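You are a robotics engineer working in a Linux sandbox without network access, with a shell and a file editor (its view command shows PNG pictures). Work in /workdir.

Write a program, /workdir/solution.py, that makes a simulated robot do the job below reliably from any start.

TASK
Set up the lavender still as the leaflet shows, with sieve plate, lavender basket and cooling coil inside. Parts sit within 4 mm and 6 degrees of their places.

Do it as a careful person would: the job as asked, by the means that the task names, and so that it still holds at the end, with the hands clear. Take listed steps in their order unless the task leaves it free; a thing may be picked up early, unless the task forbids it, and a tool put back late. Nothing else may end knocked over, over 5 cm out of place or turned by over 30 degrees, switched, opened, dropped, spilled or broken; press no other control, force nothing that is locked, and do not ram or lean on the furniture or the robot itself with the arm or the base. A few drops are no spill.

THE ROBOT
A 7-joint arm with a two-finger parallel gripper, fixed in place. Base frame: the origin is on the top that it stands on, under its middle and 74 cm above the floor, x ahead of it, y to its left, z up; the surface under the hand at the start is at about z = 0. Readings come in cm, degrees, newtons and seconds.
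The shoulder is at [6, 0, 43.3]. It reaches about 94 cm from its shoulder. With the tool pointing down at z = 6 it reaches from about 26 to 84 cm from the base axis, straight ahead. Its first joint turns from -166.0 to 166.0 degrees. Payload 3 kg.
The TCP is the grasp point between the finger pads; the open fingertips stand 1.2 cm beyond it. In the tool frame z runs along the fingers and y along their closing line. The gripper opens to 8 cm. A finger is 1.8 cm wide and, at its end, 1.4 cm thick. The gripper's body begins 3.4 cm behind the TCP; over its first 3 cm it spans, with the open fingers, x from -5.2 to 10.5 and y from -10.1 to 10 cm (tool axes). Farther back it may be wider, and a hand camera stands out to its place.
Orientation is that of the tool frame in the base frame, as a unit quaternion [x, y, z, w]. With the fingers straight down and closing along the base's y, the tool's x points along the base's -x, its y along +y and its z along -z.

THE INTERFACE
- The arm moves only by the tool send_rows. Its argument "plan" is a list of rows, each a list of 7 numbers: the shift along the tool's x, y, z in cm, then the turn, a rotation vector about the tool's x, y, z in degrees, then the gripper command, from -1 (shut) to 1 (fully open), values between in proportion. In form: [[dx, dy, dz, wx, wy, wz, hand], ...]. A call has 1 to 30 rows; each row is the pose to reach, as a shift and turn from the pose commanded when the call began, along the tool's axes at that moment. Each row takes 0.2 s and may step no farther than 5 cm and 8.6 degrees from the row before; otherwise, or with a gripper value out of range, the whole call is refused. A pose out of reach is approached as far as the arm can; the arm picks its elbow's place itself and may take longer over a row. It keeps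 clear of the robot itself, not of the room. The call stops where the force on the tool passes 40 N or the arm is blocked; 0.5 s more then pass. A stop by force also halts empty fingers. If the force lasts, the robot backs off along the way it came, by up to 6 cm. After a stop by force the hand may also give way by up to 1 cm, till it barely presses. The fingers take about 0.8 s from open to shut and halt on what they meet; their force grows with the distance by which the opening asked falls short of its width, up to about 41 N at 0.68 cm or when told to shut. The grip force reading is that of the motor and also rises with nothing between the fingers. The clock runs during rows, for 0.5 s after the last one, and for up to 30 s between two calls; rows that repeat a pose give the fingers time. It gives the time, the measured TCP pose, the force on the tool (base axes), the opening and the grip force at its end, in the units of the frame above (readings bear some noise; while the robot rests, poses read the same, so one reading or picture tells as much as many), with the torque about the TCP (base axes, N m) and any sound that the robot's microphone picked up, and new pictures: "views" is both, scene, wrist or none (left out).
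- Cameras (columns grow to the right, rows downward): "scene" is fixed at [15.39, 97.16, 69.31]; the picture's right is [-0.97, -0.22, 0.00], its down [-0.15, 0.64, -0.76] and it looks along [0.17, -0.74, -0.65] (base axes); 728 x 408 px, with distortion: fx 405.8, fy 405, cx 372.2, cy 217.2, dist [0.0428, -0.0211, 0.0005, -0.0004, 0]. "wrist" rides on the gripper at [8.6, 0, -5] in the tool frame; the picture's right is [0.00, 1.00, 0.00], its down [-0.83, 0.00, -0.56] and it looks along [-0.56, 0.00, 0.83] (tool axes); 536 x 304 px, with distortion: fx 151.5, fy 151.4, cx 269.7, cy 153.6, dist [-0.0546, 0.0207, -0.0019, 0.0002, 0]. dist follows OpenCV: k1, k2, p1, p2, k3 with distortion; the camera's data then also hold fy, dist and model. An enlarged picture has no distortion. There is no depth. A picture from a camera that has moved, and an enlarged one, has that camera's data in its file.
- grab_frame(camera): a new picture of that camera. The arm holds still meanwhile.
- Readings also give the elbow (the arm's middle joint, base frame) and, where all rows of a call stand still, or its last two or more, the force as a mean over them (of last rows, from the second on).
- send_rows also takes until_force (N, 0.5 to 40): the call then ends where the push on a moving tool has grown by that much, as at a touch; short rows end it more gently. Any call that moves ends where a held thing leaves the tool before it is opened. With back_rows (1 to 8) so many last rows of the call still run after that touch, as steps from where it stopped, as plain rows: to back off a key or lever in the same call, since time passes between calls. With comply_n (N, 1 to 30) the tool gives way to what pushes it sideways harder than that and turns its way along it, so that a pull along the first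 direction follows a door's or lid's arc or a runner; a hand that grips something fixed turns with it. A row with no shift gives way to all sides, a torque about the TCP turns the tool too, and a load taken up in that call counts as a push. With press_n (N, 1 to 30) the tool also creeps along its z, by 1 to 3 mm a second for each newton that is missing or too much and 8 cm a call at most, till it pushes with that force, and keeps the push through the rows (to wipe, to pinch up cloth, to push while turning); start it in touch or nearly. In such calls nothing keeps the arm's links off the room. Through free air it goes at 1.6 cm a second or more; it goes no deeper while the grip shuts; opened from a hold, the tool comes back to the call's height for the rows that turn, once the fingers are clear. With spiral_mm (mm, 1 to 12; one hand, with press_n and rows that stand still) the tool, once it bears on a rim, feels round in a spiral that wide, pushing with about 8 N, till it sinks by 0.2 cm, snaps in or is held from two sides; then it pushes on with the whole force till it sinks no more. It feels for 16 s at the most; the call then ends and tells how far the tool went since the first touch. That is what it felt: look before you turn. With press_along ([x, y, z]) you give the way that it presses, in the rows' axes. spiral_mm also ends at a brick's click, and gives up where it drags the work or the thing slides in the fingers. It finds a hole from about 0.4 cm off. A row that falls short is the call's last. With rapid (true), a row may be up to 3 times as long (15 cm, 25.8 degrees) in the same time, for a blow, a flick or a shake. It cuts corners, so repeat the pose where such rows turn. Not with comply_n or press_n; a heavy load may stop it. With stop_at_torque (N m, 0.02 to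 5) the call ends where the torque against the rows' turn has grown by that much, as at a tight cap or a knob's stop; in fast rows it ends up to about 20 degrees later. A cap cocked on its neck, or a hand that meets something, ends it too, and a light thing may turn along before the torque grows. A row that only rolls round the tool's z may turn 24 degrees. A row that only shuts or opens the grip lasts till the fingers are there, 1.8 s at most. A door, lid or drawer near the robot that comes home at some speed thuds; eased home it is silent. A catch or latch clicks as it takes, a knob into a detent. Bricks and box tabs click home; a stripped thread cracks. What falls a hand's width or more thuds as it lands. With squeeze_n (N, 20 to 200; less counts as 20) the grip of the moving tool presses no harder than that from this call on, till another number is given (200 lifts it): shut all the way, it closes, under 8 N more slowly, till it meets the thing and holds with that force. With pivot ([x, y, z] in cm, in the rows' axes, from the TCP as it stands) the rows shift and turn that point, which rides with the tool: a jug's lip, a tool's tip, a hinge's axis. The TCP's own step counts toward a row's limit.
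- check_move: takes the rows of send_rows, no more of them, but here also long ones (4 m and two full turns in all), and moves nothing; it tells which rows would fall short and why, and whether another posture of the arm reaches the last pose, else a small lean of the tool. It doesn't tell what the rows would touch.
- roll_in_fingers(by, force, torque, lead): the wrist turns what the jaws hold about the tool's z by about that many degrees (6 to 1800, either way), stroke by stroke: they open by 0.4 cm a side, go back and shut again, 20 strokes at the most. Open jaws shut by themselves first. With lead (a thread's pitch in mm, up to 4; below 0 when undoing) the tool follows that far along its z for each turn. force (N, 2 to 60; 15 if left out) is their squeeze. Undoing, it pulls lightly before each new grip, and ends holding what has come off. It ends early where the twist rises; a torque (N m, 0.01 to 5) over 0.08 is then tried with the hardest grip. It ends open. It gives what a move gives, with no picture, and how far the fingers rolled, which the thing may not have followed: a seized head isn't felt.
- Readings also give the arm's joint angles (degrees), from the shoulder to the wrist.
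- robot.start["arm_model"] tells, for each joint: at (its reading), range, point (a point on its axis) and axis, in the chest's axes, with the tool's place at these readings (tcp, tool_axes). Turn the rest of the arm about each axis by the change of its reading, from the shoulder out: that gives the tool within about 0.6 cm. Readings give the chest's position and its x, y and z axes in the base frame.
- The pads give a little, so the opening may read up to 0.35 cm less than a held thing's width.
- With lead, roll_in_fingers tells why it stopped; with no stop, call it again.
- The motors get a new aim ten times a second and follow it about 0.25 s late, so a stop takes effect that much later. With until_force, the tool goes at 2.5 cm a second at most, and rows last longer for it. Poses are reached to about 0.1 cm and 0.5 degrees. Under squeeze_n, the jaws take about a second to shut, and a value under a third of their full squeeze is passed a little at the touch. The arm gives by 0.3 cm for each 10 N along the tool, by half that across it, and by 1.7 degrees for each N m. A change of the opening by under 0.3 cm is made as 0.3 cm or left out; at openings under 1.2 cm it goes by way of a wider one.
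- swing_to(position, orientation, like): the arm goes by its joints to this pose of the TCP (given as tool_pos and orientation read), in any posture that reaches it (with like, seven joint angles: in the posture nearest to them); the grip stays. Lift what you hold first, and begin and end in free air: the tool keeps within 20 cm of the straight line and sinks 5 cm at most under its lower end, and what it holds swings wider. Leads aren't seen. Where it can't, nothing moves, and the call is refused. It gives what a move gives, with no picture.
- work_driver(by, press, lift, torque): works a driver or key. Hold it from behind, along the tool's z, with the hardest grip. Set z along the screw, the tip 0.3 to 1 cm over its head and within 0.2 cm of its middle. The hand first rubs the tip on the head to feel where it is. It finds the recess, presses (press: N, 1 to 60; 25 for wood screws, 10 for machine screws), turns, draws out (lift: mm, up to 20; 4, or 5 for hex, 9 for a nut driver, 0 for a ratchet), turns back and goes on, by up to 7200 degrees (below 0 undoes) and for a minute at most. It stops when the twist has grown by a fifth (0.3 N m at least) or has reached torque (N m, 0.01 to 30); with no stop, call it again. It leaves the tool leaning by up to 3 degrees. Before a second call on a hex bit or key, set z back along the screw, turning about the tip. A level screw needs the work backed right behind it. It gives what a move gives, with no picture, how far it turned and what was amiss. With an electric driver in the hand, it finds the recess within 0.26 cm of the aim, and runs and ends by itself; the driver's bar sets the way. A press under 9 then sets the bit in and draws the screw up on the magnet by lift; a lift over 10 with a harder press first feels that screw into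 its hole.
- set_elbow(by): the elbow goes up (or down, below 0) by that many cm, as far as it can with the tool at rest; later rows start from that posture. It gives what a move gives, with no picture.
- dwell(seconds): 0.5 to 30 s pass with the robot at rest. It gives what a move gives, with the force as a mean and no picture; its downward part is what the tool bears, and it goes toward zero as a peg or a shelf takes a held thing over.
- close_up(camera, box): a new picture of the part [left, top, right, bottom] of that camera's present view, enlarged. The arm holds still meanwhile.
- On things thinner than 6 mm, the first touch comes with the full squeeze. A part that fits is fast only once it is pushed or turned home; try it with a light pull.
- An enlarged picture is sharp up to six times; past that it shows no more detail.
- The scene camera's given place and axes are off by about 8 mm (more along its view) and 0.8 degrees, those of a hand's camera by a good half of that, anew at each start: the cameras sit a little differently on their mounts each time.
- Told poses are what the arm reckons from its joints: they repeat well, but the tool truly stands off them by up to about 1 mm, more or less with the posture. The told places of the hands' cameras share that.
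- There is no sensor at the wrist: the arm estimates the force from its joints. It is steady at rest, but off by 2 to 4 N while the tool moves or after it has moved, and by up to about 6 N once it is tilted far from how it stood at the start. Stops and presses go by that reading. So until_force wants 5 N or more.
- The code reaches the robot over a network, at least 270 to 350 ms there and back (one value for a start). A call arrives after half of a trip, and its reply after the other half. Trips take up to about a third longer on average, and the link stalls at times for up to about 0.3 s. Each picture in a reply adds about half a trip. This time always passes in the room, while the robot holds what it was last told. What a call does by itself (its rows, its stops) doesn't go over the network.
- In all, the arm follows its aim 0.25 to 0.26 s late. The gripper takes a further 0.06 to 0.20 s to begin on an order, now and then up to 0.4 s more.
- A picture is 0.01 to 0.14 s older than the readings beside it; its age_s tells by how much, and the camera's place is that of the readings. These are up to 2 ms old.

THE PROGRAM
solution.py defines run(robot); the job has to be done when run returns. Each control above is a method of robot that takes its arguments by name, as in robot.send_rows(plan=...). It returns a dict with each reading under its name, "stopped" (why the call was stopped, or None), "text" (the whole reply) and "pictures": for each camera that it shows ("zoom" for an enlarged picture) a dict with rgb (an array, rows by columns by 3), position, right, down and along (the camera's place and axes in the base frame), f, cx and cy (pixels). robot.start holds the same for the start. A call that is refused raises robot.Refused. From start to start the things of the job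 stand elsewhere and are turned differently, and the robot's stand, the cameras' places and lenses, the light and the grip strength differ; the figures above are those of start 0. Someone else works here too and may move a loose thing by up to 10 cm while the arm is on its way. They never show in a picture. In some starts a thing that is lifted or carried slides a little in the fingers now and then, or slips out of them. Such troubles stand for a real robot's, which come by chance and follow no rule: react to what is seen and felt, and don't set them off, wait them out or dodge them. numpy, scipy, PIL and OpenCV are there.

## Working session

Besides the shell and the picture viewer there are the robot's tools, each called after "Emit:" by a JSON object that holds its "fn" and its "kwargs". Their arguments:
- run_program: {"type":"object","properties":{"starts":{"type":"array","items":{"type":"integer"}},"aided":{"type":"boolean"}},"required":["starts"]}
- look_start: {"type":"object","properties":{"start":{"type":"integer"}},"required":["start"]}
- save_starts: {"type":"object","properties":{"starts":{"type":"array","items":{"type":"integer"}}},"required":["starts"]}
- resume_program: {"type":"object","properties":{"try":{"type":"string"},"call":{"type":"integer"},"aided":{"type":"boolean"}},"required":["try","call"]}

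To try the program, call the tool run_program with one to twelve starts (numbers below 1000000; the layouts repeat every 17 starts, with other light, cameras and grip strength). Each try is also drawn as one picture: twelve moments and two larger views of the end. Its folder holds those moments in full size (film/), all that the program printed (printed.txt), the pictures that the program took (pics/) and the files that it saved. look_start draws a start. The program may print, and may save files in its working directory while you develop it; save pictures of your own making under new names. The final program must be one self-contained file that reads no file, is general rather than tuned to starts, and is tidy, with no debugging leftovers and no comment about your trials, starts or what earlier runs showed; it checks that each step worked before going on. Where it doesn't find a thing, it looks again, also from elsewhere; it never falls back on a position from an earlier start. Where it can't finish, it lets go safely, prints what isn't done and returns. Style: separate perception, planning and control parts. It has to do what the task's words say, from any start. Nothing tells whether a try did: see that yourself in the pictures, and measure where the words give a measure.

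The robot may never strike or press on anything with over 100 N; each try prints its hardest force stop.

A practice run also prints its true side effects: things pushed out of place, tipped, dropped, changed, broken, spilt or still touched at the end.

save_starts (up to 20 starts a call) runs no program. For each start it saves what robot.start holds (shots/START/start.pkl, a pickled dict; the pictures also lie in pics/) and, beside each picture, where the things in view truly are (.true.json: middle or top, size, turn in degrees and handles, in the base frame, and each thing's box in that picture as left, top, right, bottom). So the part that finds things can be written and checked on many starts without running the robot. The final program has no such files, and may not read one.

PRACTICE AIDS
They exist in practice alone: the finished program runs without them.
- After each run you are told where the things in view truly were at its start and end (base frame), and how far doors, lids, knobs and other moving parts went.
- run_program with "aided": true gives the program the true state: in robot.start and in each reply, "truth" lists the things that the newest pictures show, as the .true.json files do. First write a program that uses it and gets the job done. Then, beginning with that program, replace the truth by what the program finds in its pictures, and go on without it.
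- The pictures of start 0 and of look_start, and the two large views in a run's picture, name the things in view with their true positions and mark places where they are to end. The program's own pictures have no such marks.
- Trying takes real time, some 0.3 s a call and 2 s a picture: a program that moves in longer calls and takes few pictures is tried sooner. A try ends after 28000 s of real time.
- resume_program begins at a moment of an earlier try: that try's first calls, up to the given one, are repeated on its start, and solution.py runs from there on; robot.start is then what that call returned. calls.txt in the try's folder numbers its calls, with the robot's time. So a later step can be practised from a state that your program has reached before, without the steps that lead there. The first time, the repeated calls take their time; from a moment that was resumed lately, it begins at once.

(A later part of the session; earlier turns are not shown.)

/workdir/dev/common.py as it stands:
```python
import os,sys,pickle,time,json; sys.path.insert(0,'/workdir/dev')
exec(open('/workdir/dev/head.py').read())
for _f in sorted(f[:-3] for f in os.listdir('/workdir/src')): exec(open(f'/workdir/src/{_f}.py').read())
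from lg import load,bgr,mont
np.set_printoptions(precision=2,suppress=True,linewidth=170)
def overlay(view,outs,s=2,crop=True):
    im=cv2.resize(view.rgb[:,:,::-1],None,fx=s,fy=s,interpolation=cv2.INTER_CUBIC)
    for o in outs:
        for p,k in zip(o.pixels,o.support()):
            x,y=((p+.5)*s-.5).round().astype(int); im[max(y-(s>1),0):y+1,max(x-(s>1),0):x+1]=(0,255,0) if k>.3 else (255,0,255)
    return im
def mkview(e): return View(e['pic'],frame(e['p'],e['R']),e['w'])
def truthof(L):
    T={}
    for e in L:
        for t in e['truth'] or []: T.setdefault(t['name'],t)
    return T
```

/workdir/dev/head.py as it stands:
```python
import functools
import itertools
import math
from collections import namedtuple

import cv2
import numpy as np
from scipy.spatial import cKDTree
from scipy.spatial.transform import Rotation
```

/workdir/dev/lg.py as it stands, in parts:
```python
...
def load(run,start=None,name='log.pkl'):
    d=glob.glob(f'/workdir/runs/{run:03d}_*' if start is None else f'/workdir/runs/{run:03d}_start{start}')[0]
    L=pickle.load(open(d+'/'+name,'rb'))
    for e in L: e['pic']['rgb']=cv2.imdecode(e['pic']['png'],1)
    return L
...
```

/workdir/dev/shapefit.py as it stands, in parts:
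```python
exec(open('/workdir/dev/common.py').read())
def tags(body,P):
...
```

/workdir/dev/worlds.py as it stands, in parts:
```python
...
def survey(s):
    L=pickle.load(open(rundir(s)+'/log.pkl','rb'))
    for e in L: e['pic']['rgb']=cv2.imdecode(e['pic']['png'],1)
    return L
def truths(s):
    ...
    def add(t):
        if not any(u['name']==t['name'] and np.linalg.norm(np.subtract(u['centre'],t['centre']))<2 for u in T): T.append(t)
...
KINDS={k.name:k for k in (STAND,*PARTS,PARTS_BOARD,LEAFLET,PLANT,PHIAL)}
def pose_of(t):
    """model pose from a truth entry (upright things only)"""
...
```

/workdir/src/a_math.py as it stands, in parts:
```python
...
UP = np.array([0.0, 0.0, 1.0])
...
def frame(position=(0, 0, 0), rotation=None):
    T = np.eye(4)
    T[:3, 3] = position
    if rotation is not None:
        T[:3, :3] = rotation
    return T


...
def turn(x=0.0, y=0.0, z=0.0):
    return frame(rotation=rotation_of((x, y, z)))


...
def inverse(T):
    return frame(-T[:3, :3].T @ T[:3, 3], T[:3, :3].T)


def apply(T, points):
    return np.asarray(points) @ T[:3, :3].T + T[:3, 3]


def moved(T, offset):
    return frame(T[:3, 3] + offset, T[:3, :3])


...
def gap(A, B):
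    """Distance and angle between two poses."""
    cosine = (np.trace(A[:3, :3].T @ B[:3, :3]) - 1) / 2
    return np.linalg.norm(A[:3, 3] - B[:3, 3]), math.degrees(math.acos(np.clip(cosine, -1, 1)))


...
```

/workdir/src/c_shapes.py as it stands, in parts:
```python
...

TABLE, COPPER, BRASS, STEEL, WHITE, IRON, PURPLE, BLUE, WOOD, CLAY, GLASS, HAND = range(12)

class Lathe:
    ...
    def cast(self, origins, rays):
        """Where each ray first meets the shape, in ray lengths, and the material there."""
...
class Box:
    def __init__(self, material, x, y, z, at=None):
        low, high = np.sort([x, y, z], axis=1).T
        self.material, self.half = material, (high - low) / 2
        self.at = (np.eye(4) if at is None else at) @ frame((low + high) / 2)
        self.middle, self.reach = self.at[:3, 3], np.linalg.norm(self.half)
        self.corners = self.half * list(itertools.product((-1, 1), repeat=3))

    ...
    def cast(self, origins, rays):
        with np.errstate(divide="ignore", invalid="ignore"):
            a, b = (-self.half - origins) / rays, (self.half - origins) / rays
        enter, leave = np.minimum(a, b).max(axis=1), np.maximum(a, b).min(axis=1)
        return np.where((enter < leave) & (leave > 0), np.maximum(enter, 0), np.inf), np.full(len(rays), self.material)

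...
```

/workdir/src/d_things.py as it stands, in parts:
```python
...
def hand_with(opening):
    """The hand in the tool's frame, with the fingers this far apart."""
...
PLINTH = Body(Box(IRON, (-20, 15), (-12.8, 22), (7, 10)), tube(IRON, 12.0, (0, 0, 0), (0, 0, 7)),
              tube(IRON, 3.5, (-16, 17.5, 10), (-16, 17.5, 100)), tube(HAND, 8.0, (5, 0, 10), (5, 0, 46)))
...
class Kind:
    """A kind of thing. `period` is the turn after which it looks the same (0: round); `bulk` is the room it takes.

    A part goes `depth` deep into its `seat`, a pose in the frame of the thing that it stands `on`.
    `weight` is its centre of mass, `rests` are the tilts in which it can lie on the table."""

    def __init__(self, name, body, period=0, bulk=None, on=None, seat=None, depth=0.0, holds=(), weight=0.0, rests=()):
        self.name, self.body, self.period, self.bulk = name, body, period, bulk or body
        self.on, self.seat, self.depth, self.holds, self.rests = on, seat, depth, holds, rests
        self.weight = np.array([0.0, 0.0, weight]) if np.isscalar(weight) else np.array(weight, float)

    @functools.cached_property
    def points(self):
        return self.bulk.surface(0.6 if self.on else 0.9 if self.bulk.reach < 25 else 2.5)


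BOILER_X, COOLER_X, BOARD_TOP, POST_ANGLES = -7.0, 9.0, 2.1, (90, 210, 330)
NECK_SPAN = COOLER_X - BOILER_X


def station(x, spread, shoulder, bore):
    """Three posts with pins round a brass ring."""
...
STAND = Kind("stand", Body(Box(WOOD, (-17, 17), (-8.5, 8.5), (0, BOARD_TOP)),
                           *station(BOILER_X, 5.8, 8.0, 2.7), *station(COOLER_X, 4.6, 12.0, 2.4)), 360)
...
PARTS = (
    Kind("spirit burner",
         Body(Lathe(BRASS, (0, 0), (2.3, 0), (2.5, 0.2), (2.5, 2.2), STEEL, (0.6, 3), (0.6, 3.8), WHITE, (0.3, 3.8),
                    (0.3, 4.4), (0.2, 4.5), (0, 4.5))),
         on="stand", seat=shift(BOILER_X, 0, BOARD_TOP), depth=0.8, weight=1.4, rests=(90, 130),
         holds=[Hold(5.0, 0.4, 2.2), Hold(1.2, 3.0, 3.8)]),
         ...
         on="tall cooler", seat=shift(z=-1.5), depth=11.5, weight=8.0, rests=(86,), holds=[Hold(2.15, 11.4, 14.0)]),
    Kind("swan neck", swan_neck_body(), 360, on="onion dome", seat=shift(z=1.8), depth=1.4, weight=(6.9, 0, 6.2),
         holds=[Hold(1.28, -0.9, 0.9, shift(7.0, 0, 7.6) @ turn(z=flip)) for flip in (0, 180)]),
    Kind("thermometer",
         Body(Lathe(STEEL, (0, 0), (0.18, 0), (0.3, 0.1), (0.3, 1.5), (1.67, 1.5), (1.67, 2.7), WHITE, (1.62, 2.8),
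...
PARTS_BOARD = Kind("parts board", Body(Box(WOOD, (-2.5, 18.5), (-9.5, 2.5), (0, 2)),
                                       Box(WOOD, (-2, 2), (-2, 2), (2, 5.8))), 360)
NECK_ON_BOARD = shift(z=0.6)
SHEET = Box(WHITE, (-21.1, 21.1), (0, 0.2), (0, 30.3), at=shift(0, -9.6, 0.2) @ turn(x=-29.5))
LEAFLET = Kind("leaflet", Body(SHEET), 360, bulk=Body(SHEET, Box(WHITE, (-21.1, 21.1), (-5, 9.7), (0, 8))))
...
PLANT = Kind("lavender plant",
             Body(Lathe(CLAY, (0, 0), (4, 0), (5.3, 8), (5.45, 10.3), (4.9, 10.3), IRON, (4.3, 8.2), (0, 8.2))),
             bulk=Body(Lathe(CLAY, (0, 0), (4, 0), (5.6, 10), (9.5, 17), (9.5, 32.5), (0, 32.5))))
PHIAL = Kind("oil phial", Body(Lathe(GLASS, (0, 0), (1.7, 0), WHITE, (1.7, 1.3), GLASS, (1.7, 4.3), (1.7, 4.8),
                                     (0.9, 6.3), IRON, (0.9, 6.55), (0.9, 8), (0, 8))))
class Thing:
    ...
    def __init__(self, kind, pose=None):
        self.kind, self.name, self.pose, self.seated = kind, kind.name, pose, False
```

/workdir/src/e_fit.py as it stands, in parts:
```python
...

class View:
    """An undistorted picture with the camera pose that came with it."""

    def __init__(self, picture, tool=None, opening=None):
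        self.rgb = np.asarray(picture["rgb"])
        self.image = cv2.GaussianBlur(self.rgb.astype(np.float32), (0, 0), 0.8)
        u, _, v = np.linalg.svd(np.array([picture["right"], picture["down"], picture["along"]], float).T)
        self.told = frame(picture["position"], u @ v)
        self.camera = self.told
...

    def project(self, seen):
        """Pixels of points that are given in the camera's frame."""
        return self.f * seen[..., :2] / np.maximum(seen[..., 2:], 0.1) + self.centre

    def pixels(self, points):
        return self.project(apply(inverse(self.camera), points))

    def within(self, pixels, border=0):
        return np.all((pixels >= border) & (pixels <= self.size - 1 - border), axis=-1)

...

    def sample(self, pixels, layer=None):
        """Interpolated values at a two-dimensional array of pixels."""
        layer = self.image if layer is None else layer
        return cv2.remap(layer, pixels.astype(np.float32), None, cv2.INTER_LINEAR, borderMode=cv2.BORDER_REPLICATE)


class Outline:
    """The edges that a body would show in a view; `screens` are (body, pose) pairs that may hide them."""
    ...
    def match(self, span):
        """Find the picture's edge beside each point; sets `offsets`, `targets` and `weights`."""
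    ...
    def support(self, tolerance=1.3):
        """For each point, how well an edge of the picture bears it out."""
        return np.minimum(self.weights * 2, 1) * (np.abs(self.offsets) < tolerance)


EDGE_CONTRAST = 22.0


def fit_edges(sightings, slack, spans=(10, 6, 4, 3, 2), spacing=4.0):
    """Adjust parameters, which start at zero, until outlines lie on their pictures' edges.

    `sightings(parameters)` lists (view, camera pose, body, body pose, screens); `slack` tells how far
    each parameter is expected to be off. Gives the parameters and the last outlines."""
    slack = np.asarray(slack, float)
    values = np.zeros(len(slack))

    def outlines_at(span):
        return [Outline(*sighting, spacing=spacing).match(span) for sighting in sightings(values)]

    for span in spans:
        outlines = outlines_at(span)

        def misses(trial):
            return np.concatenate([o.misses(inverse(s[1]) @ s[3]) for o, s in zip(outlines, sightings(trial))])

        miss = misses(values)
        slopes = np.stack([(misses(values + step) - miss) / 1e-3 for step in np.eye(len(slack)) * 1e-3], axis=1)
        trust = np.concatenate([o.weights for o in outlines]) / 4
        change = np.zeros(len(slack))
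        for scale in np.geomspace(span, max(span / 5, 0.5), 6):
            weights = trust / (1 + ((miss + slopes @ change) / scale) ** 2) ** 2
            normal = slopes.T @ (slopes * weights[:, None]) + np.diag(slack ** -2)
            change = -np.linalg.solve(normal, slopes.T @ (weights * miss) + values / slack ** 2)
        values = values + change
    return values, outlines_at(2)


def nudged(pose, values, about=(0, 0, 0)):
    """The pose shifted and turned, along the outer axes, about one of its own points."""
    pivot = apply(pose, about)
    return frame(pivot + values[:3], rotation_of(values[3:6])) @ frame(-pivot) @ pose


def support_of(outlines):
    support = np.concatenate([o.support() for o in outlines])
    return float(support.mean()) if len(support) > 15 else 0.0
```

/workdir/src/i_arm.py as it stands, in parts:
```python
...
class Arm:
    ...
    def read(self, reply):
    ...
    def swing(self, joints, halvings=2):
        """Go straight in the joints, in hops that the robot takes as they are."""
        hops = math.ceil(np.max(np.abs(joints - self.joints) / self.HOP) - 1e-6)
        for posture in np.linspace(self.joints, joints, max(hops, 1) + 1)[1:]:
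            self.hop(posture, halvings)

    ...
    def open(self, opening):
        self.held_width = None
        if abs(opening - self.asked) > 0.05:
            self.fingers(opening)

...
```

View /workdir/v/a.png

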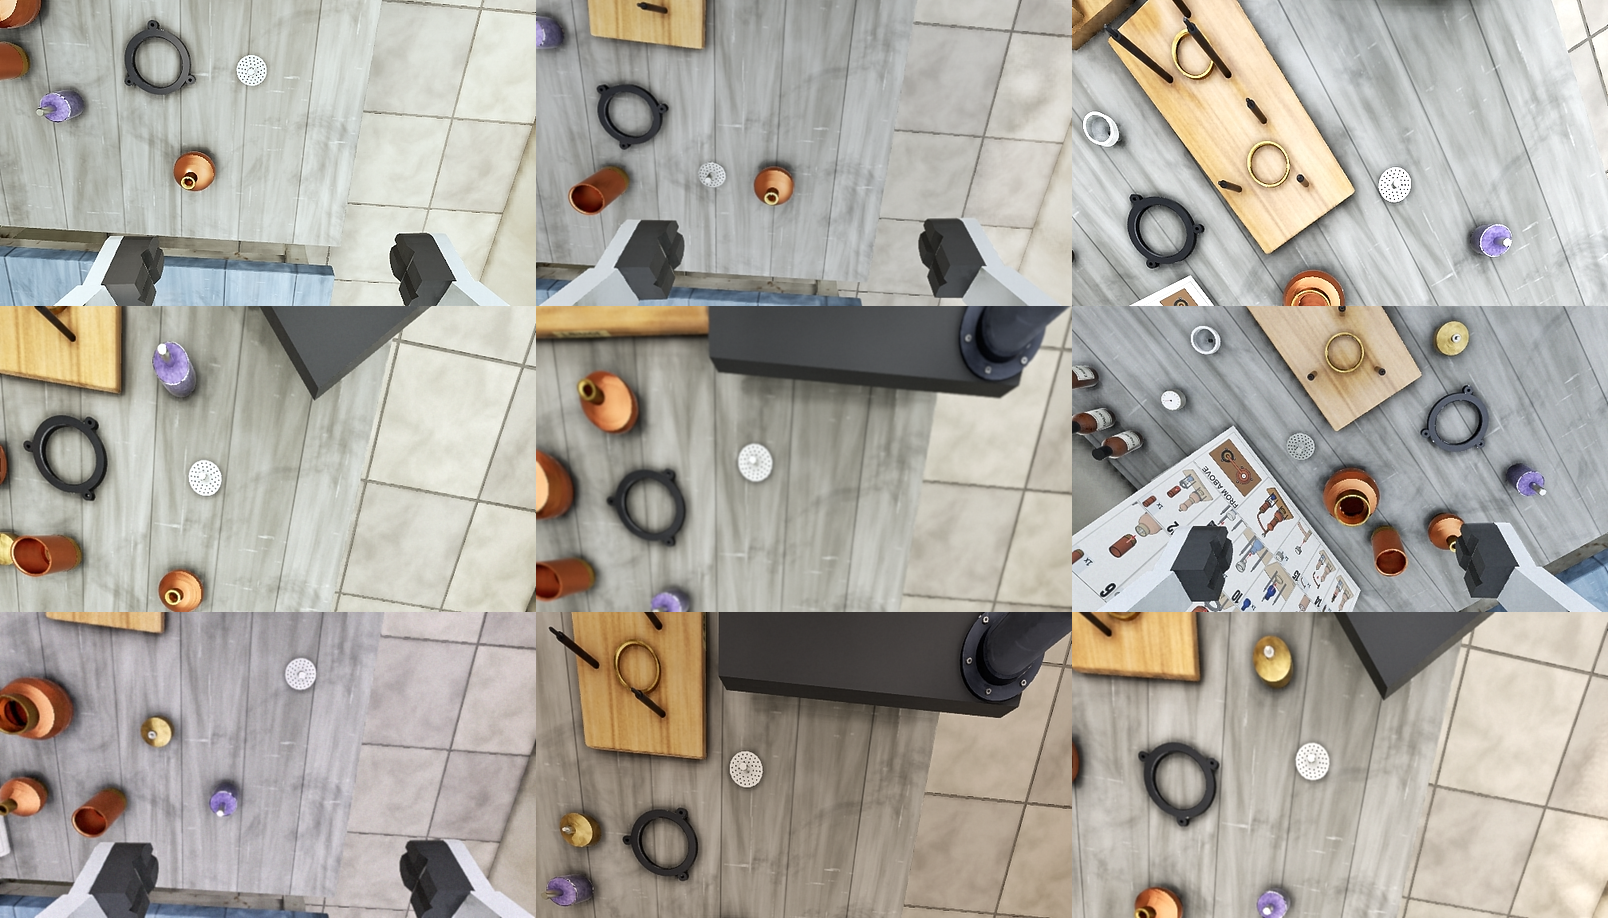

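```bash
cd /workdir && python3 - <<'E'
import re
p='src/c_shapes.py'; s=open(p).read()
s=s.replace("TABLE, COPPER, BRASS, STEEL, WHITE, IRON, PURPLE, BLUE, WOOD, CLAY, GLASS, HAND = range(12)",
"TABLE, COPPER, BRASS, STEEL, WHITE, IRON, PURPLE, BLUE, WOOD, CLAY, GLASS, PRINT, HAND = range(13)")
open(p,'w').write(s)
p='src/d_things.py'; s=open(p).read()
s=s.replace("SHEET = Box(WHITE,","SHEET = Box(PRINT,")
s=s.replace('''depth=1.4, weight=(6.9, 0, 6.2),
''','''depth=1.4, weight=(6.9, 0, 6.2),
         rests=(90, -90),
''')
s=s.replace('''    @functools.cached_property
    def points(self):
        return self.bulk.surface(0.6 if self.on else 0.9 if self.bulk.reach < 25 else 2.5)
''','''    @functools.cached_property
    def points(self):
        return self.bulk.surface(0.6 if self.on else 0.9 if self.bulk.reach < 25 else 2.5)

    def resting(self, tilt, yaw):
        """Its pose on the table in this attitude, with its middle over the origin."""
        pose = turn(z=yaw) @ turn(x=tilt)
        middle = apply(pose, self.body.middle)
        return moved(pose, [-middle[0], -middle[1], -apply(pose, self.body.corners)[:, 2].min()])
''')
s=s.replace('''        self.kind, self.name, self.pose, self.seated = kind, kind.name, pose, False''','''        self.kind, self.name, self.pose, self.seated = kind, kind.name, pose, False

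    @property
    def middle(self):
        return apply(self.pose, self.kind.body.middle)
''')
open(p,'w').write(s)
p='src/e_fit.py'; s=open(p).read()
a=s.index('class View:'); b=s.index('    def project(self, seen):')
s=s[:a]+'''EDGE_CONTRAST = 22.0
EDGE_DIRECTIONS = 8
TABLE_GREY = 175.0

# The ranges of hue, saturation and brightness in which the materials show, once the table is a neutral grey.
ANY_HUE = (-99, 999)
COLOURS = {
    TABLE: (ANY_HUE, (-1, 0.12), (0.35, 0.9)), COPPER: ((-8, 30), (0.35, 2), (0.08, 2)),
    BRASS: ((24, 55), (0.22, 2), (0.2, 2)), STEEL: (ANY_HUE, (-1, 0.16), (0.3, 2)),
    WHITE: (ANY_HUE, (-1, 0.12), (0.4, 2)), IRON: (ANY_HUE, (-1, 0.4), (-1, 0.46)),
    PURPLE: ((243, 280), (0.12, 2), (0.15, 2)), BLUE: ((212, 236), (0.35, 2), (0.15, 2)),
    WOOD: ((28, 45), (0.15, 0.6), (0.5, 2)), CLAY: ((12, 23), (0.4, 0.68), (0.2, 2)),
    GLASS: ((8, 27), (0.35, 2), (0.12, 0.6)), PRINT: (ANY_HUE, (-1, 0.1), (0.72, 2)),
}


class View:
    """An undistorted picture. `optics` holds the colour balance and the error of the camera's mount."""

    def __init__(self, picture, optics, tool, opening):
        self.rgb, self.optics = np.asarray(picture["rgb"]), optics
        u, _, v = np.linalg.svd(np.array([picture["right"], picture["down"], picture["along"]], float).T)
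        self.told = frame(picture["position"], u @ v)
        self.f, self.centre = float(picture["f"]), np.array([picture["cx"], picture["cy"]], float)
        self.size = np.array(self.rgb.shape[1::-1])
        self.tool, self.hand = tool, hand_with(round(opening, 1))
        self._layers = {}

    @property
    def camera(self):
        return self.told @ self.optics.mount

    @functools.cached_property
    def image(self):
        return cv2.GaussianBlur((self.rgb * self.optics.gain).astype(np.float32), (0, 0), 0.8)

    @functools.cached_property
    def tensor(self):
        """How strongly the colour changes along x and y: the sums xx, xy and yy."""
        dx, dy = (cv2.Sobel(self.image, cv2.CV_32F, *order) / 4 for order in ((1, 0), (0, 1)))
        scale = (0.5 + self.image.mean(axis=2) / 255) ** 2
        return [np.sum(a * b, axis=2) / scale for a, b in ((dx, dx), (dx, dy), (dy, dy))]

    @functools.cached_property
    def likeness(self):
        """For each material, how much each pixel looks like it."""
        hue, saturation, brightness = cv2.split(cv2.cvtColor(self.image / 255, cv2.COLOR_RGB2HSV))
        channels = (((hue + 40) % 360 - 40, 5), (saturation, 0.07), (brightness, 0.1))
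        layers = np.ones((len(COLOURS),) + hue.shape, np.float32)
        for material, ranges in COLOURS.items():
            for (channel, soft), (low, high) in zip(channels, ranges):
                layers[material] *= np.clip(1 + np.minimum(channel - low, high - channel) / soft, 0, 1)
        busy = (self.tensor[0] + self.tensor[2] > EDGE_CONTRAST ** 2).astype(np.float32)
        layers[PRINT] = np.prod([np.minimum(3 * cv2.blur(x, (31, 31)), 1) for x in (layers[PRINT], busy)], axis=0)
        return (layers * 255).astype(np.uint8)

    def layers(self, slack):
        """The likenesses, followed by maps of the edges that lie within `slack` pixels, one for each direction."""
        if slack not in self._layers:
            xx, xy, yy = self.tensor
            across = [np.sqrt(np.abs(xx * c * c + 2 * xy * c * s + yy * s * s))
                      for c, s, _ in map(level, np.arange(EDGE_DIRECTIONS) * 180 / EDGE_DIRECTIONS)]
            disc = cv2.getStructuringElement(cv2.MORPH_ELLIPSE, (2 * slack + 1,) * 2)
            excess = [np.maximum(g - across[k - EDGE_DIRECTIONS // 2], 0) for k, g in enumerate(across)]
            edges = [cv2.dilate((255 * g / (g + EDGE_CONTRAST)).astype(np.uint8), disc) for g in excess]
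            self._layers = {slack: np.concatenate([self.likeness, edges])}
        return self._layers[slack]

    def uncovered(self, screens):
        """A mask of the pixels that none of the (body, pose) pairs covers, less the picture's border."""
        mask = np.zeros(self.rgb.shape[:2], np.uint8)
        mask[1:-1, 1:-1] = 1
        for body, pose in screens:
            for shape in body.shapes:
                seen = apply(inverse(self.camera) @ pose @ shape.at, shape.corners)
                if seen[:, 2].min() > 0.5:
                    cv2.fillConvexPoly(mask, cv2.convexHull(self.project(seen).round().astype(np.int32)), 0)
        return mask

'''+s[b:]
s=s.replace('''    def sample(self, pixels, layer=None):
        """Interpolated values at a two-dimensional array of pixels."""
        layer = self.image if layer is None else layer
        return cv2.remap(layer, pixels.astype(np.float32), None, cv2.INTER_LINEAR, borderMode=cv2.BORDER_REPLICATE)
''','''    def sample(self, pixels):
        """Interpolated colours at a two-dimensional array of pixels."""
        return cv2.remap(self.image, pixels.astype(np.float32), None, cv2.INTER_LINEAR, borderMode=cv2.BORDER_REPLICATE)

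    def shows(self, point, reach=0.0):
        """Whether the picture takes in some of the ball round this point."""
        seen = apply(inverse(self.camera), point)
        return seen[2] > 1 and bool(self.within(self.project(seen), -self.f * reach / seen[2]))
''')
s=s.replace('''EDGE_CONTRAST = 22.0


def fit_edges''','''def fit_edges''')
open(p,'w').write(s)
E
cat > src/f_find.py <<'E'
# ======================================================================
# Perception: finding things in pictures
# ======================================================================

Find = namedtuple("Find", "score kind pose")


def patches(body, eye, count=11):
    """Points on a body as seen from `eye` and their materials; then points on rays that just miss it."""
    axes = swing(UP, body.middle - eye)
    seen = (body.corners - eye) @ axes
    flat = seen[:, :2] / np.maximum(seen[:, 2:], 0.5)
    spread = np.linspace(-0.5, 0.5, count)
    grid = np.stack(np.meshgrid(spread, spread), axis=-1).reshape(-1, 2)
    grid = (flat.min(axis=0) + flat.max(axis=0)) / 2 + 1.35 * np.ptp(flat, axis=0) * grid
    rays = np.column_stack([grid, np.ones(len(grid))]) @ axes.T
    reach, materials = body.cast(eye, rays)
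    hit = np.isfinite(reach)
    beside = cv2.dilate(hit.reshape(count, count).astype(np.uint8), np.ones((3, 3))).ravel().astype(bool) & ~hit
    around = eye + rays[beside] * np.linalg.norm(body.middle - eye)
    return eye + rays[hit] * reach[hit, None], materials[hit], around


class Search:
    """Slides the look of a kind over the table in a set of views; what `screens` cover counts for nothing."""

    def __init__(self, views, screens):
        self.views, self.screens = views, list(screens)
        self.masks = [view.uncovered([(view.hand, view.tool), *self.screens]) for view in views]

    def scores(self, kind, pose, offsets, step):
        """How well the kind matches at the pose when shifted by each of the offsets, which are `step` apart."""
        sums, counts = np.zeros((3, len(offsets))), np.zeros((3, len(offsets)))
        middle = apply(pose, kind.body.middle)
        for view, mask in zip(self.views, self.masks):
            if not view.shows(middle, kind.body.reach / 2 + np.abs(offsets).max()):
                continue
            relative = inverse(view.camera) @ pose
            eye = inverse(relative)[:3, 3]
            points, tangents = kind.body.edges(eye, kind.body.reach / 6)
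            along = view.project(apply(relative, points + 0.01 * tangents)) - view.project(apply(relative, points))
            direction = np.arctan2(along[:, 0], -along[:, 1]) / np.pi * EDGE_DIRECTIONS
            surface, materials, around = patches(kind.body, eye)
            groups = ((points, len(COLOURS) + direction.round().astype(int) % EDGE_DIRECTIONS),
                      (surface, materials), (around, np.full(len(around), TABLE)))
            layers = view.layers(int(0.5 * step * view.f / view.camera[2, 3]))
            shifts = (offsets @ view.camera[:3, :3]).astype(np.float32)
            for k, (spots, layer) in enumerate(groups):
                x, y, z = apply(relative, spots).astype(np.float32).T[:, :, None] + shifts.T[:, None]
                z = view.f / np.maximum(z, 1)
                column = np.clip(x * z + np.float32(view.centre[0] + 0.5), 0, view.size[0] - 1).astype(np.int32)
                row = np.clip(y * z + np.float32(view.centre[1] + 0.5), 0, view.size[1] - 1).astype(np.int32)
                index = row * view.size[0] + column
                seen = mask.take(index)
                sums[k] += np.sum(layers.take(index + layer[:, None] * mask.size) * seen, axis=0) / max(len(spots), 1)
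                counts[k] += np.sum(seen, axis=0) / max(len(spots), 1)
        edges, surface, around = sums / 255 / (counts + 0.15)
        return edges * surface * (0.5 + 0.5 * around)

    def promise(self, kind, spot, half):
        """Whether enough of the kind's colours and of clear edges shows round a spot on the table."""
        materials = {m for shape in kind.body.shapes for m in np.atleast_1d(shape.materials)}
        materials = list(materials - {STEEL, WHITE} or materials)
        for view, mask in zip(self.views, self.masks):
            if view.shows(spot, half):
                (x, y), scale = view.pixels(spot).astype(int), view.f / np.linalg.norm(view.camera[:3, 3] - spot)
                span = int(scale * (half + kind.body.reach / 2))
                window = np.s_[max(y - span, 0):max(y + span, 0), max(x - span, 0):max(x + span, 0)]
                coloured = np.sum((view.likeness[materials][(..., *window)].max(axis=0) > 128) * mask[window])
                edged = np.sum((view.tensor[0][window] + view.tensor[2][window] > 25 ** 2) * mask[window])
                size = scale * np.sort(kind.body.bounds[1] - kind.body.bounds[0])
                if coloured > 0.1 * size[0] * size[2] and edged > 2 * size[2]:
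                    return True
        return False

    def candidates(self, kind, tilts, spots, half):
        """The best match within `half` of each of the spots, the best first."""
        step = np.clip(kind.body.reach / 14, 0.25, 1.5)
        line = np.arange(-half, half + step, step)
        offsets = np.stack(np.meshgrid(line, line, [0.0]), axis=-1).reshape(-1, 3)
        attitudes = [kind.resting(tilt, yaw) for tilt in tilts
                     for yaw in range(0, (kind.period or 1) if tilt % 180 == 0 else 360, 12)]
        found = []
        for spot in spots:
            if self.promise(kind, spot + UP * attitudes[0][2, 3] + UP * min(kind.body.middle[2], 5), half):
                scores = np.array([self.scores(kind, moved(pose, spot), offsets, step) for pose in attitudes])
                which, where = np.unravel_index(scores.argmax(), scores.shape)
                found.append(Find(scores.max(), kind, moved(attitudes[which], spot + offsets[where])))
        return sorted(found, key=lambda find: -find.score)
E
python3 - <<'E'
p='/workdir/src/c_shapes.py'; s=open(p).read()
s=s.replace("self.material, self.half = material, (high - low) / 2","self.materials, self.half = np.array([material]), (high - low) / 2")
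s=s.replace("np.full(len(rays), self.material)","self.materials.repeat(len(rays))")
open(p,'w').write(s)
p='/workdir/src/f_find.py'; s=open(p).read()
s=s.replace("np.atleast_1d(shape.materials)","shape.materials")
open(p,'w').write(s)
p='/workdir/dev/common.py'; s=open(p).read()
s=s.replace("def mkview(e): return View(e['pic'],frame(e['p'],e['R']),e['w'])","""class Opt:
    def __init__(s): s.mount=np.eye(4); s.gain=np.ones(3)
def mkview(e,o=None): return View(e['pic'],o or Opt(),frame(e['p'],e['R']),e['w'])""")
open(p,'w').write(s)
E
cat > dev/d1.py <<'E'
from worlds import *
def spots(half,far=90):
    g=np.arange(-far,far+1,2*half); P=np.array([(x,y,0.) for x in g for y in g])
    return P[(np.hypot(P[:,0],P[:,1])<far)&(P[:,0]>-30)]
S=pickle.load(open('c1.pkl','rb'))
for s in map(int,sys.argv[1:]):
    o=Opt(); o.gain=175/S[s]
    V=[mkview(e,o) for e in survey(s)]; T=truths(s)
    se=Search(V,[(PLINTH,np.eye(4))])
    for k,h in ((STAND,15),(PARTS_BOARD,12),(LEAFLET,20),(PLANT,8),(PHIAL,5))+tuple((k,5) for k in PARTS if k.name!='swan neck'):
        t0=time.time(); F=se.candidates(k,(0,),spots(h,100 if not k.on else 88),h)
        tr=[t for t in T if KINDS[t['name']] is k]
        print('%-16s %4.1fs n=%2d'%(k.name,time.time()-t0,len(F)),' '.join('%.2f%s'%(f.score,'*' if any(np.linalg.norm(apply(f.pose,k.body.middle)[:2]-t['centre'][:2])<(3 if not k.on else 1.5) for t in tr) else '') for f in F[:6]))
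E
cd dev && OMP_NUM_THREADS=1 python3 d1.py 6
```

```text
stand            36.3s n=20 0.43* 0.29 0.19 0.18 0.16 0.14
parts board      10.5s n=15 0.49 0.34 0.33 0.17 0.16 0.15
leaflet           6.5s n=12 0.54* 0.38 0.33 0.28 0.28 0.26
lavender plant    1.4s n=57 0.34* 0.31 0.18 0.08 0.06 0.06
oil phial         2.8s n=135 0.30* 0.30 0.29* 0.13 0.12 0.12*
spirit burner     1.8s n=46 0.35* 0.17 0.16 0.15 0.15 0.14
large ring       36.7s n=140 0.39* 0.21 0.18 0.18 0.17 0.16
boiler            1.7s n=55 0.51* 0.23 0.16 0.15 0.12 0.12
sieve plate       4.3s n=165 0.33* 0.29 0.28 0.27 0.24 0.22
short column      1.7s n=59 0.40* 0.22 0.22 0.13 0.13 0.12
lavender basket   0.2s n= 6 0.29* 0.14* 0.04 0.04 0.03 0.02
onion dome        1.8s n=55 0.37* 0.18 0.14 0.14 0.13 0.13
blue flask        0.3s n=14 0.27* 0.12 0.04 0.04 0.03 0.03
funnel            4.6s n=166 0.51* 0.32 0.20 0.20 0.19 0.19
small ring       37.6s n=137 0.33* 0.24 0.22 0.20 0.18 0.17
tall cooler       1.6s n=60 0.33* 0.31 0.23 0.18 0.16 0.16
cooling coil      1.3s n=61 0.17 0.14 0.12 0.12 0.11 0.11
thermometer       3.8s n=164 0.53 0.48* 0.27 0.26 0.24 0.24
```

```bash
cd /workdir && python3 - <<'E'
p='/workdir/src/f_find.py'; s=open(p).read()
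a=s.index('    def promise(')
s=s[:a]+'''    def promise(self, kind, spot, half):
        """How much of the kind's colours and of clear edges shows round a spot, up to 1."""
        materials = {m for shape in kind.body.shapes for m in shape.materials}
        materials = [kind.body.shapes[0].materials[0]] if kind.body.reach > 10 else list(materials - {STEEL, WHITE} or materials)
        shares = []
        for view, mask in zip(self.views, self.masks):
            if view.shows(spot, half / 2):
                (x, y), scale = view.pixels(spot).astype(int), view.f / np.linalg.norm(view.camera[:3, 3] - spot)
                span, size = int(scale * (half + kind.body.reach / 3)), scale * np.sort(np.ptp(kind.body.bounds, axis=0))
                window = np.s_[max(y - span, 0):max(y + span, 0), max(x - span, 0):max(x + span, 0)]
                coloured = np.sum(np.max([view.likeness[m][window] for m in materials], axis=0) * mask[window] > 128)
                edged = np.sum((view.tensor[0][window] + view.tensor[2][window]) * mask[window] > 25 ** 2)
                shares.append(min(coloured / (0.25 * size[1] * size[2]), edged / (8 * size[2]), 1))
        return np.mean(sorted(shares)[-2:]) if shares else 0.0

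    def best_near(self, kind, attitudes, spot, half):
        step = np.clip(kind.body.reach / 14, 0.25, 1.5)
        line = np.arange(-half, half + step, step)
        offsets = np.stack(np.meshgrid(line, line, [0.0]), axis=-1).reshape(-1, 3)
        scores = np.array([self.scores(kind, moved(pose, spot), offsets, step) for pose in attitudes])
        which, where = np.unravel_index(scores.argmax(), scores.shape)
        return Find(scores.max(), kind, moved(attitudes[which], spot + offsets[where]))

    def candidates(self, kind, tilts, centre=(0, 0, 0), radius=88.0, count=3):
        """The best matches within `radius` of a point, fitted to the edges and rated."""
        half = max(5.0, 0.6 * kind.body.reach)
        line = np.arange(-math.ceil((radius - half) / 2 / half), math.ceil((radius - half) / 2 / half) + 1) * 2 * half
        spots = [np.add(centre, (x, y, 0)) for x in line for y in line if math.hypot(x, y) < radius + half / 2]
        spots = [spot for spot in spots if self.promise(kind, spot + UP * min(kind.body.middle[2], 4), half) > 0.35]
        rough = [self.best_near(kind, kind.attitudes(tilt, 30 if kind.period != 120 else 120), spot, half)
                 for tilt in tilts for spot in spots]
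        found, seen = [], []
        for _, _, pose in sorted(rough, key=lambda find: -find.score):
            middle = apply(pose, kind.body.middle)
            if len(found) < count and all(np.linalg.norm(middle - other) > half / 2 for other in seen):
                seen.append(middle)
                attitudes = [pose for tilt in tilts for pose in kind.attitudes(tilt, 7.5)]
                pose = self.best_near(kind, attitudes, middle * (1, 1, 0) + UP * centre[2], half / 2).pose
                found.append(self.fitted(kind, pose, RESTING * max(1, kind.body.reach / 8)))
        return sorted(found, key=lambda find: -find.score)

    def fitted(self, kind, pose, slack, spans=(8, 5, 3, 2)):
        """The pose fitted to the edges, with a rating of how well edges and colours agree with it."""
        body = kind.body
        sights = [(view, view.camera, screens_before(view, apply(pose, body.middle), body.reach, self.screens))
                  for view in self.views if view.shows(apply(pose, body.middle), body.reach / 2)]
        if not sights:
            return Find(0.0, kind, pose)

        def sightings(values):
            trial = nudged(pose, values, body.middle)
            return [(view, camera, body, trial, screens) for view, camera, screens in sights]

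        values, outlines = fit_edges(sightings, slack, spans)
        pose = nudged(pose, values, body.middle)
        return Find(support_of(outlines) * self.colour_match(kind, pose), kind, pose)

    def colour_match(self, kind, pose):
        total, count = 0.0, 10
        for view, mask in zip(self.views, self.masks):
            if view.shows(apply(pose, kind.body.middle), kind.body.reach / 2):
                points, materials, _ = patches(kind.body, apply(inverse(pose), view.camera[:3, 3]), 21)
                column, row = np.clip(view.pixels(apply(pose, points)).round(), 0, view.size - 1).astype(int).T
                total += np.sum(view.likeness[materials, row, column] / 255 * mask[row, column])
                count += np.sum(mask[row, column])
        return total / count


def screens_before(view, point, reach, screens):
    """The hand, and those of the (body, pose) pairs that may hide some of the ball round a point."""
    lens = view.camera[:3, 3]
    found = [(view.hand, view.tool)]
    for body, pose in screens:
        middle = apply(pose, body.middle)
        share = np.clip((middle - lens) @ (point - lens) / np.sum((point - lens) ** 2), 0, 1)
        if np.linalg.norm(lens + share * (point - lens) - middle) < body.reach + share * reach:
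            found.append((body, pose))
    return found
'''
s=s.replace('''Find = namedtuple("Find", "score kind pose")
''','''Find = namedtuple("Find", "score kind pose")

# How far a pose may be off, along and about x, y and z.
RESTING = np.array([0.5, 0.5, 0.03, 0.1, 0.1, 6.0])
''')
open(p,'w').write(s)
p='/workdir/src/d_things.py'; s=open(p).read()
a=s.index('    def resting('); b=s.index('BOILER_X, COOLER_X, BOARD_TOP')
s=s[:a]+'''    def attitudes(self, tilt, step):
        """Its poses on the table at this tilt and at headings `step` apart, with its middle over the origin."""
        pose = turn(x=tilt)
        middle = apply(pose, self.body.middle)
        pose = moved(pose, [-middle[0], -middle[1], -apply(pose, self.body.corners)[:, 2].min()])
        return [turn(z=yaw) @ pose for yaw in np.arange(0, (self.period or 1) if tilt % 180 == 0 else 360, step)]


'''+s[b:]
open(p,'w').write(s)
E
cat > dev/d1.py <<'E'
from worlds import *
S=pickle.load(open('c1.pkl','rb'))
for s in map(int,sys.argv[1:]):
    o=Opt(); o.gain=175/S[s]
    V=[mkview(e,o) for e in survey(s)]; T=truths(s)
    scr=[(PLINTH,np.eye(4))]
    for k in (STAND,PARTS_BOARD,LEAFLET,PLANT,PHIAL)+tuple(k for k in PARTS if k.name!='swan neck'):
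        se=Search(V,scr)
        t0=time.time(); F=se.candidates(k,(0,) if k.name!='cooling coil' else (0,86),radius=88 if k.on else 100,count=4)
        tr=[t for t in T if KINDS[t['name']] is k]
        def err(f): return min([np.linalg.norm(apply(f.pose,k.body.middle)[:2]-t['centre'][:2]) for t in tr]+[99])
        print('%-16s %4.1fs n=%2d'%(k.name,time.time()-t0,len(F)),' '.join('%.2f%s'%(f.score,'*(%.1f)'%err(f) if err(f)<3 else '') for f in F[:6]))
        if k in (STAND,PARTS_BOARD,LEAFLET): scr.append((k.body,F[0].pose))
E
cd dev && export OMP_NUM_THREADS=1 && (python3 d1.py 6 >/tmp/a & python3 d1.py 10 >/tmp/b; wait; paste /tmp/a /tmp/b | column -t -s$'\t')
```

```text
bash: column: command not found
```

```bash
cat /tmp/a /tmp/b
```

```text
stand            19.2s n= 4 0.42*(0.4) 0.24*(1.7) 0.15 0.15
parts board       4.6s n= 4 0.70 0.58 0.28 0.04
leaflet           5.0s n= 4 0.44 0.28 0.00*(1.5) 0.00
lavender plant    1.8s n= 4 0.45 0.44*(0.6) 0.44 0.10
oil phial         2.8s n= 4 0.61*(0.2) 0.58 0.54*(0.1) 0.00
spirit burner     1.7s n= 4 0.58*(0.7) 0.38 0.12 0.08
large ring        4.7s n= 4 0.43*(0.5) 0.25 0.25 0.17
boiler            1.3s n= 4 0.66*(0.9) 0.31 0.15 0.13
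sieve plate       5.0s n= 4 0.64*(0.4) 0.49 0.40 0.28
short column      1.6s n= 4 0.53*(0.7) 0.37 0.32 0.19
lavender basket   0.3s n= 3 0.60*(0.7) 0.60*(0.8) 0.41
onion dome        1.6s n= 4 0.78*(0.5) 0.43 0.30 0.17
blue flask        0.4s n= 4 0.58*(0.7) 0.14 0.11 0.09
funnel            5.4s n= 4 0.90*(0.2) 0.45 0.28 0.00
small ring        5.2s n= 4 0.42*(1.1) 0.37 0.35 0.24
tall cooler       1.5s n= 4 0.47 0.46*(0.6) 0.23 0.16
cooling coil     14.7s n= 4 0.54*(0.4) 0.34 0.08 0.00
thermometer       4.6s n= 4 0.72 0.59*(0.3) 0.00 0.00
stand            20.1s n= 4 0.57*(0.3) 0.20 0.15 0.02
parts board       5.6s n= 4 0.53 0.23 0.16 0.13
leaflet           5.6s n= 4 0.69*(1.7) 0.43 0.33 0.23
lavender plant    1.7s n= 4 0.51*(0.9) 0.10 0.00 0.00
oil phial         2.7s n= 4 0.48*(0.2) 0.40 0.40 0.14
spirit burner     1.9s n= 4 0.52*(0.0) 0.32 0.31 0.10
large ring        4.8s n= 4 0.44*(0.7) 0.33 0.29 0.27
boiler            1.6s n= 4 0.50*(0.5) 0.32 0.15 0.13
sieve plate       4.8s n= 4 0.66*(0.7) 0.56 0.11 0.00
short column      1.7s n= 4 0.39*(0.5) 0.39 0.33 0.00
lavender basket   0.4s n= 4 0.44*(0.3) 0.44*(0.7) 0.00 0.00
onion dome        2.0s n= 4 0.53*(0.6) 0.35 0.34 0.22
blue flask        0.3s n= 4 0.13 0.10 0.08 0.00*(1.0)
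funnel            5.3s n= 4 0.39 0.38 0.30 0.00*(0.5)
small ring        5.1s n= 4 0.32 0.30*(1.6) 0.28 0.24
tall cooler       1.7s n= 4 0.34 0.32 0.25 0.00*(0.6)
cooling coil     15.6s n= 4 0.45*(0.7) 0.25 0.17 0.15
thermometer       4.3s n= 4 0.49 0.48 0.00*(0.2) 0.00
```

```bash
cd /workdir/dev && cat f2.py; cat > t.py <<'E'
from worlds import *
S=pickle.load(open('c1.pkl','rb'))
s=10
o=Opt(); o.gain=175/S[s]
V=[mkview(e,o) for e in survey(s)]; T=truths(s)
se=Search(V,[(PLINTH,np.eye(4))])
for t in T:
    k=KINDS[t['name']]; p=pose_of(t)
    f=se.fitted(k,p,RESTING)
    outs=[Outline(v,v.camera,k.body,f.pose,[(v.hand,v.tool)]).match(2) for v in V if v.shows(apply(p,k.body.middle),k.body.reach/2)]
    print(k.name,round(f.score,2),round(se.colour_match(k,f.pose),2),[(len(x.points),round(float(x.support().mean()),2)) for x in outs if len(x.points)],gap(p,f.pose))
E
python3 t.py
```

```text
exec(open('/workdir/dev/shapefit.py').read())
D={}
for s in (4,2,8):
    L=load(7,s); t=truthof(L)['still stand']; D[s]=(t,[mkview(e) for e in L if e['tag']=='stand'],[mkview(e) for e in L if e['tag']=='inner'])
def stand(p):
    h=p('board',2.0,.3); sh=[Box(WOOD,(-p('lx',17),p('lx')),(-p('ly',8.5),p('ly')),(0,h))]
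    pr,pin=p('post r',.45,.1),p('pin r',.25,.1)
    for n,x,R,H,r in(('a',-7,5.8,9.3,2.68),('b',9,4.6,13.4,2.38)):
        x=p(n+'x',x); R=p(n+'R',R); H=p(n+'H',H,.5); S=p(n+'S',H-1.4,.5); r=p(n+'r',r); ro=p(n+'ro',r+.35); rh=p('ring h',.65)
        sh.append(Lathe(BRASS,(r,h),(ro,h),(ro,h+rh),(r+p('rc',.1,.05),h+rh),(r,h+rh-.15),at=shift(x)))
        for a in(90,210,330): sh.append(Lathe(IRON,(0,h),(pr,h),(pr,S),(pin,S),(pin,H-p('tip',.25,.1)),(p('tip r',.1,.05),H),(0,H),at=frame(level(a)*R+[x,0,0])))
    return Body(*sh)
def sight(p):
    B=stand(p); out=[]
    for s,(t,V,W) in D.items():
        M=nudged(np.eye(4),p(f'mount{s}',np.zeros(6),.6)); d=p(f'pose{s}',np.zeros(4),[.1,.1,.05,.5])
        P=frame([t['centre'][0]+d[0],t['centre'][1]+d[1],d[2]])@turn(z=t['yaw']+d[3])
        out+=[(v,v.told@M,B,P,()) for v in V+W]
    return out
if __name__=='__main__':
    p=Par(); O=shapefit(sight,p,(16,12,10,8,6,4,3,2,2)); show(p); print([round(support_of([o]),2) for o in O])
    print([round(float(np.sqrt(np.mean(o.offsets[o.support()>.5]**2))),2) for o in O if len(o.offsets)>50])
    mont([overlay(o.view,[o],1) for o in O[:6]],3,'v/a.png')
    pickle.dump({k:v for k,v in p.items()},open('/workdir/dev/f2.pkl','wb'))
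stand 0.56 0.89 [(559, 0.57), (669, 0.64), (263, 0.73)] (np.float64(0.2516387647563729), 0.06561202367420915)
spirit burner 0.5 0.79 [(63, 0.44), (71, 0.8)] (np.float64(0.008020737185486607), 0.0002015629212281528)
large ring 0.39 0.89 [(152, 0.34), (246, 0.49), (244, 0.45), (202, 0.42), (66, 0.43)] (np.float64(0.23698368179688292), 0.5909699892819078)
boiler 0.5 0.84 [(20, 0.3), (16, 0.19), (108, 0.52), (214, 0.57), (198, 0.68), (198, 0.67)] (np.float64(0.46254059665752517), 0.004206840361946619)
sieve plate 0.67 0.98 [(58, 0.86), (51, 0.49)] (np.float64(0.6283926987121534), 0.0002167576432848791)
short column 0.38 0.79 [(4, 0.5), (82, 0.3), (132, 0.55), (67, 0.55), (67, 0.49)] (np.float64(0.5197310902664227), 0.0019337435938695969)
lavender basket 0.44 0.71 [(92, 0.43), (19, 0.68), (93, 0.8)] (np.float64(0.35605201031536554), 0.0004537869175374147)
onion dome 0.54 0.82 [(59, 0.33), (104, 0.91), (68, 0.93), (94, 0.41)] (np.float64(0.5644093636424521), 0.001642244205855384)
blue flask 0.38 0.65 [(17, 0.59)] (np.float64(0.11646432869319473), 8.422553829259659e-05)
funnel 0.0 0.97 [] (np.float64(0.0), 0.0)
small ring 0.29 0.87 [(162, 0.33)] (np.float64(0.10812769871324746), 0.4156101909236442)
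tall cooler 0.0 0.73 [] (np.float64(0.0), 0.0)
cooling coil 0.65 0.94 [(90, 0.64), (15, 0.93)] (np.float64(0.40990550784373253), 0.0023514978410740417)
swan neck 0.58 0.84 [(104, 0.68), (94, 0.7)] (np.float64(0.49961454292689034), 1.0142368743344519)
thermometer 0.0 0.98 [(11, 0.73)] (np.float64(0.08964046001616603), 7.185914100596877e-05)
leaflet 0.72 0.85 [(131, 0.61), (33, 1.0), (171, 1.0)] (np.float64(0.5098610129461916), 0.2342158864447436)
oil phial 0.45 0.65 [(56, 0.69)] (np.float64(0.2985799418504001), 0.00019825205005935895)
lavender plant 0.47 0.77 [(27, 0.59), (60, 0.62)] (np.float64(0.6711253235172516), 0.00395474772830649)
```

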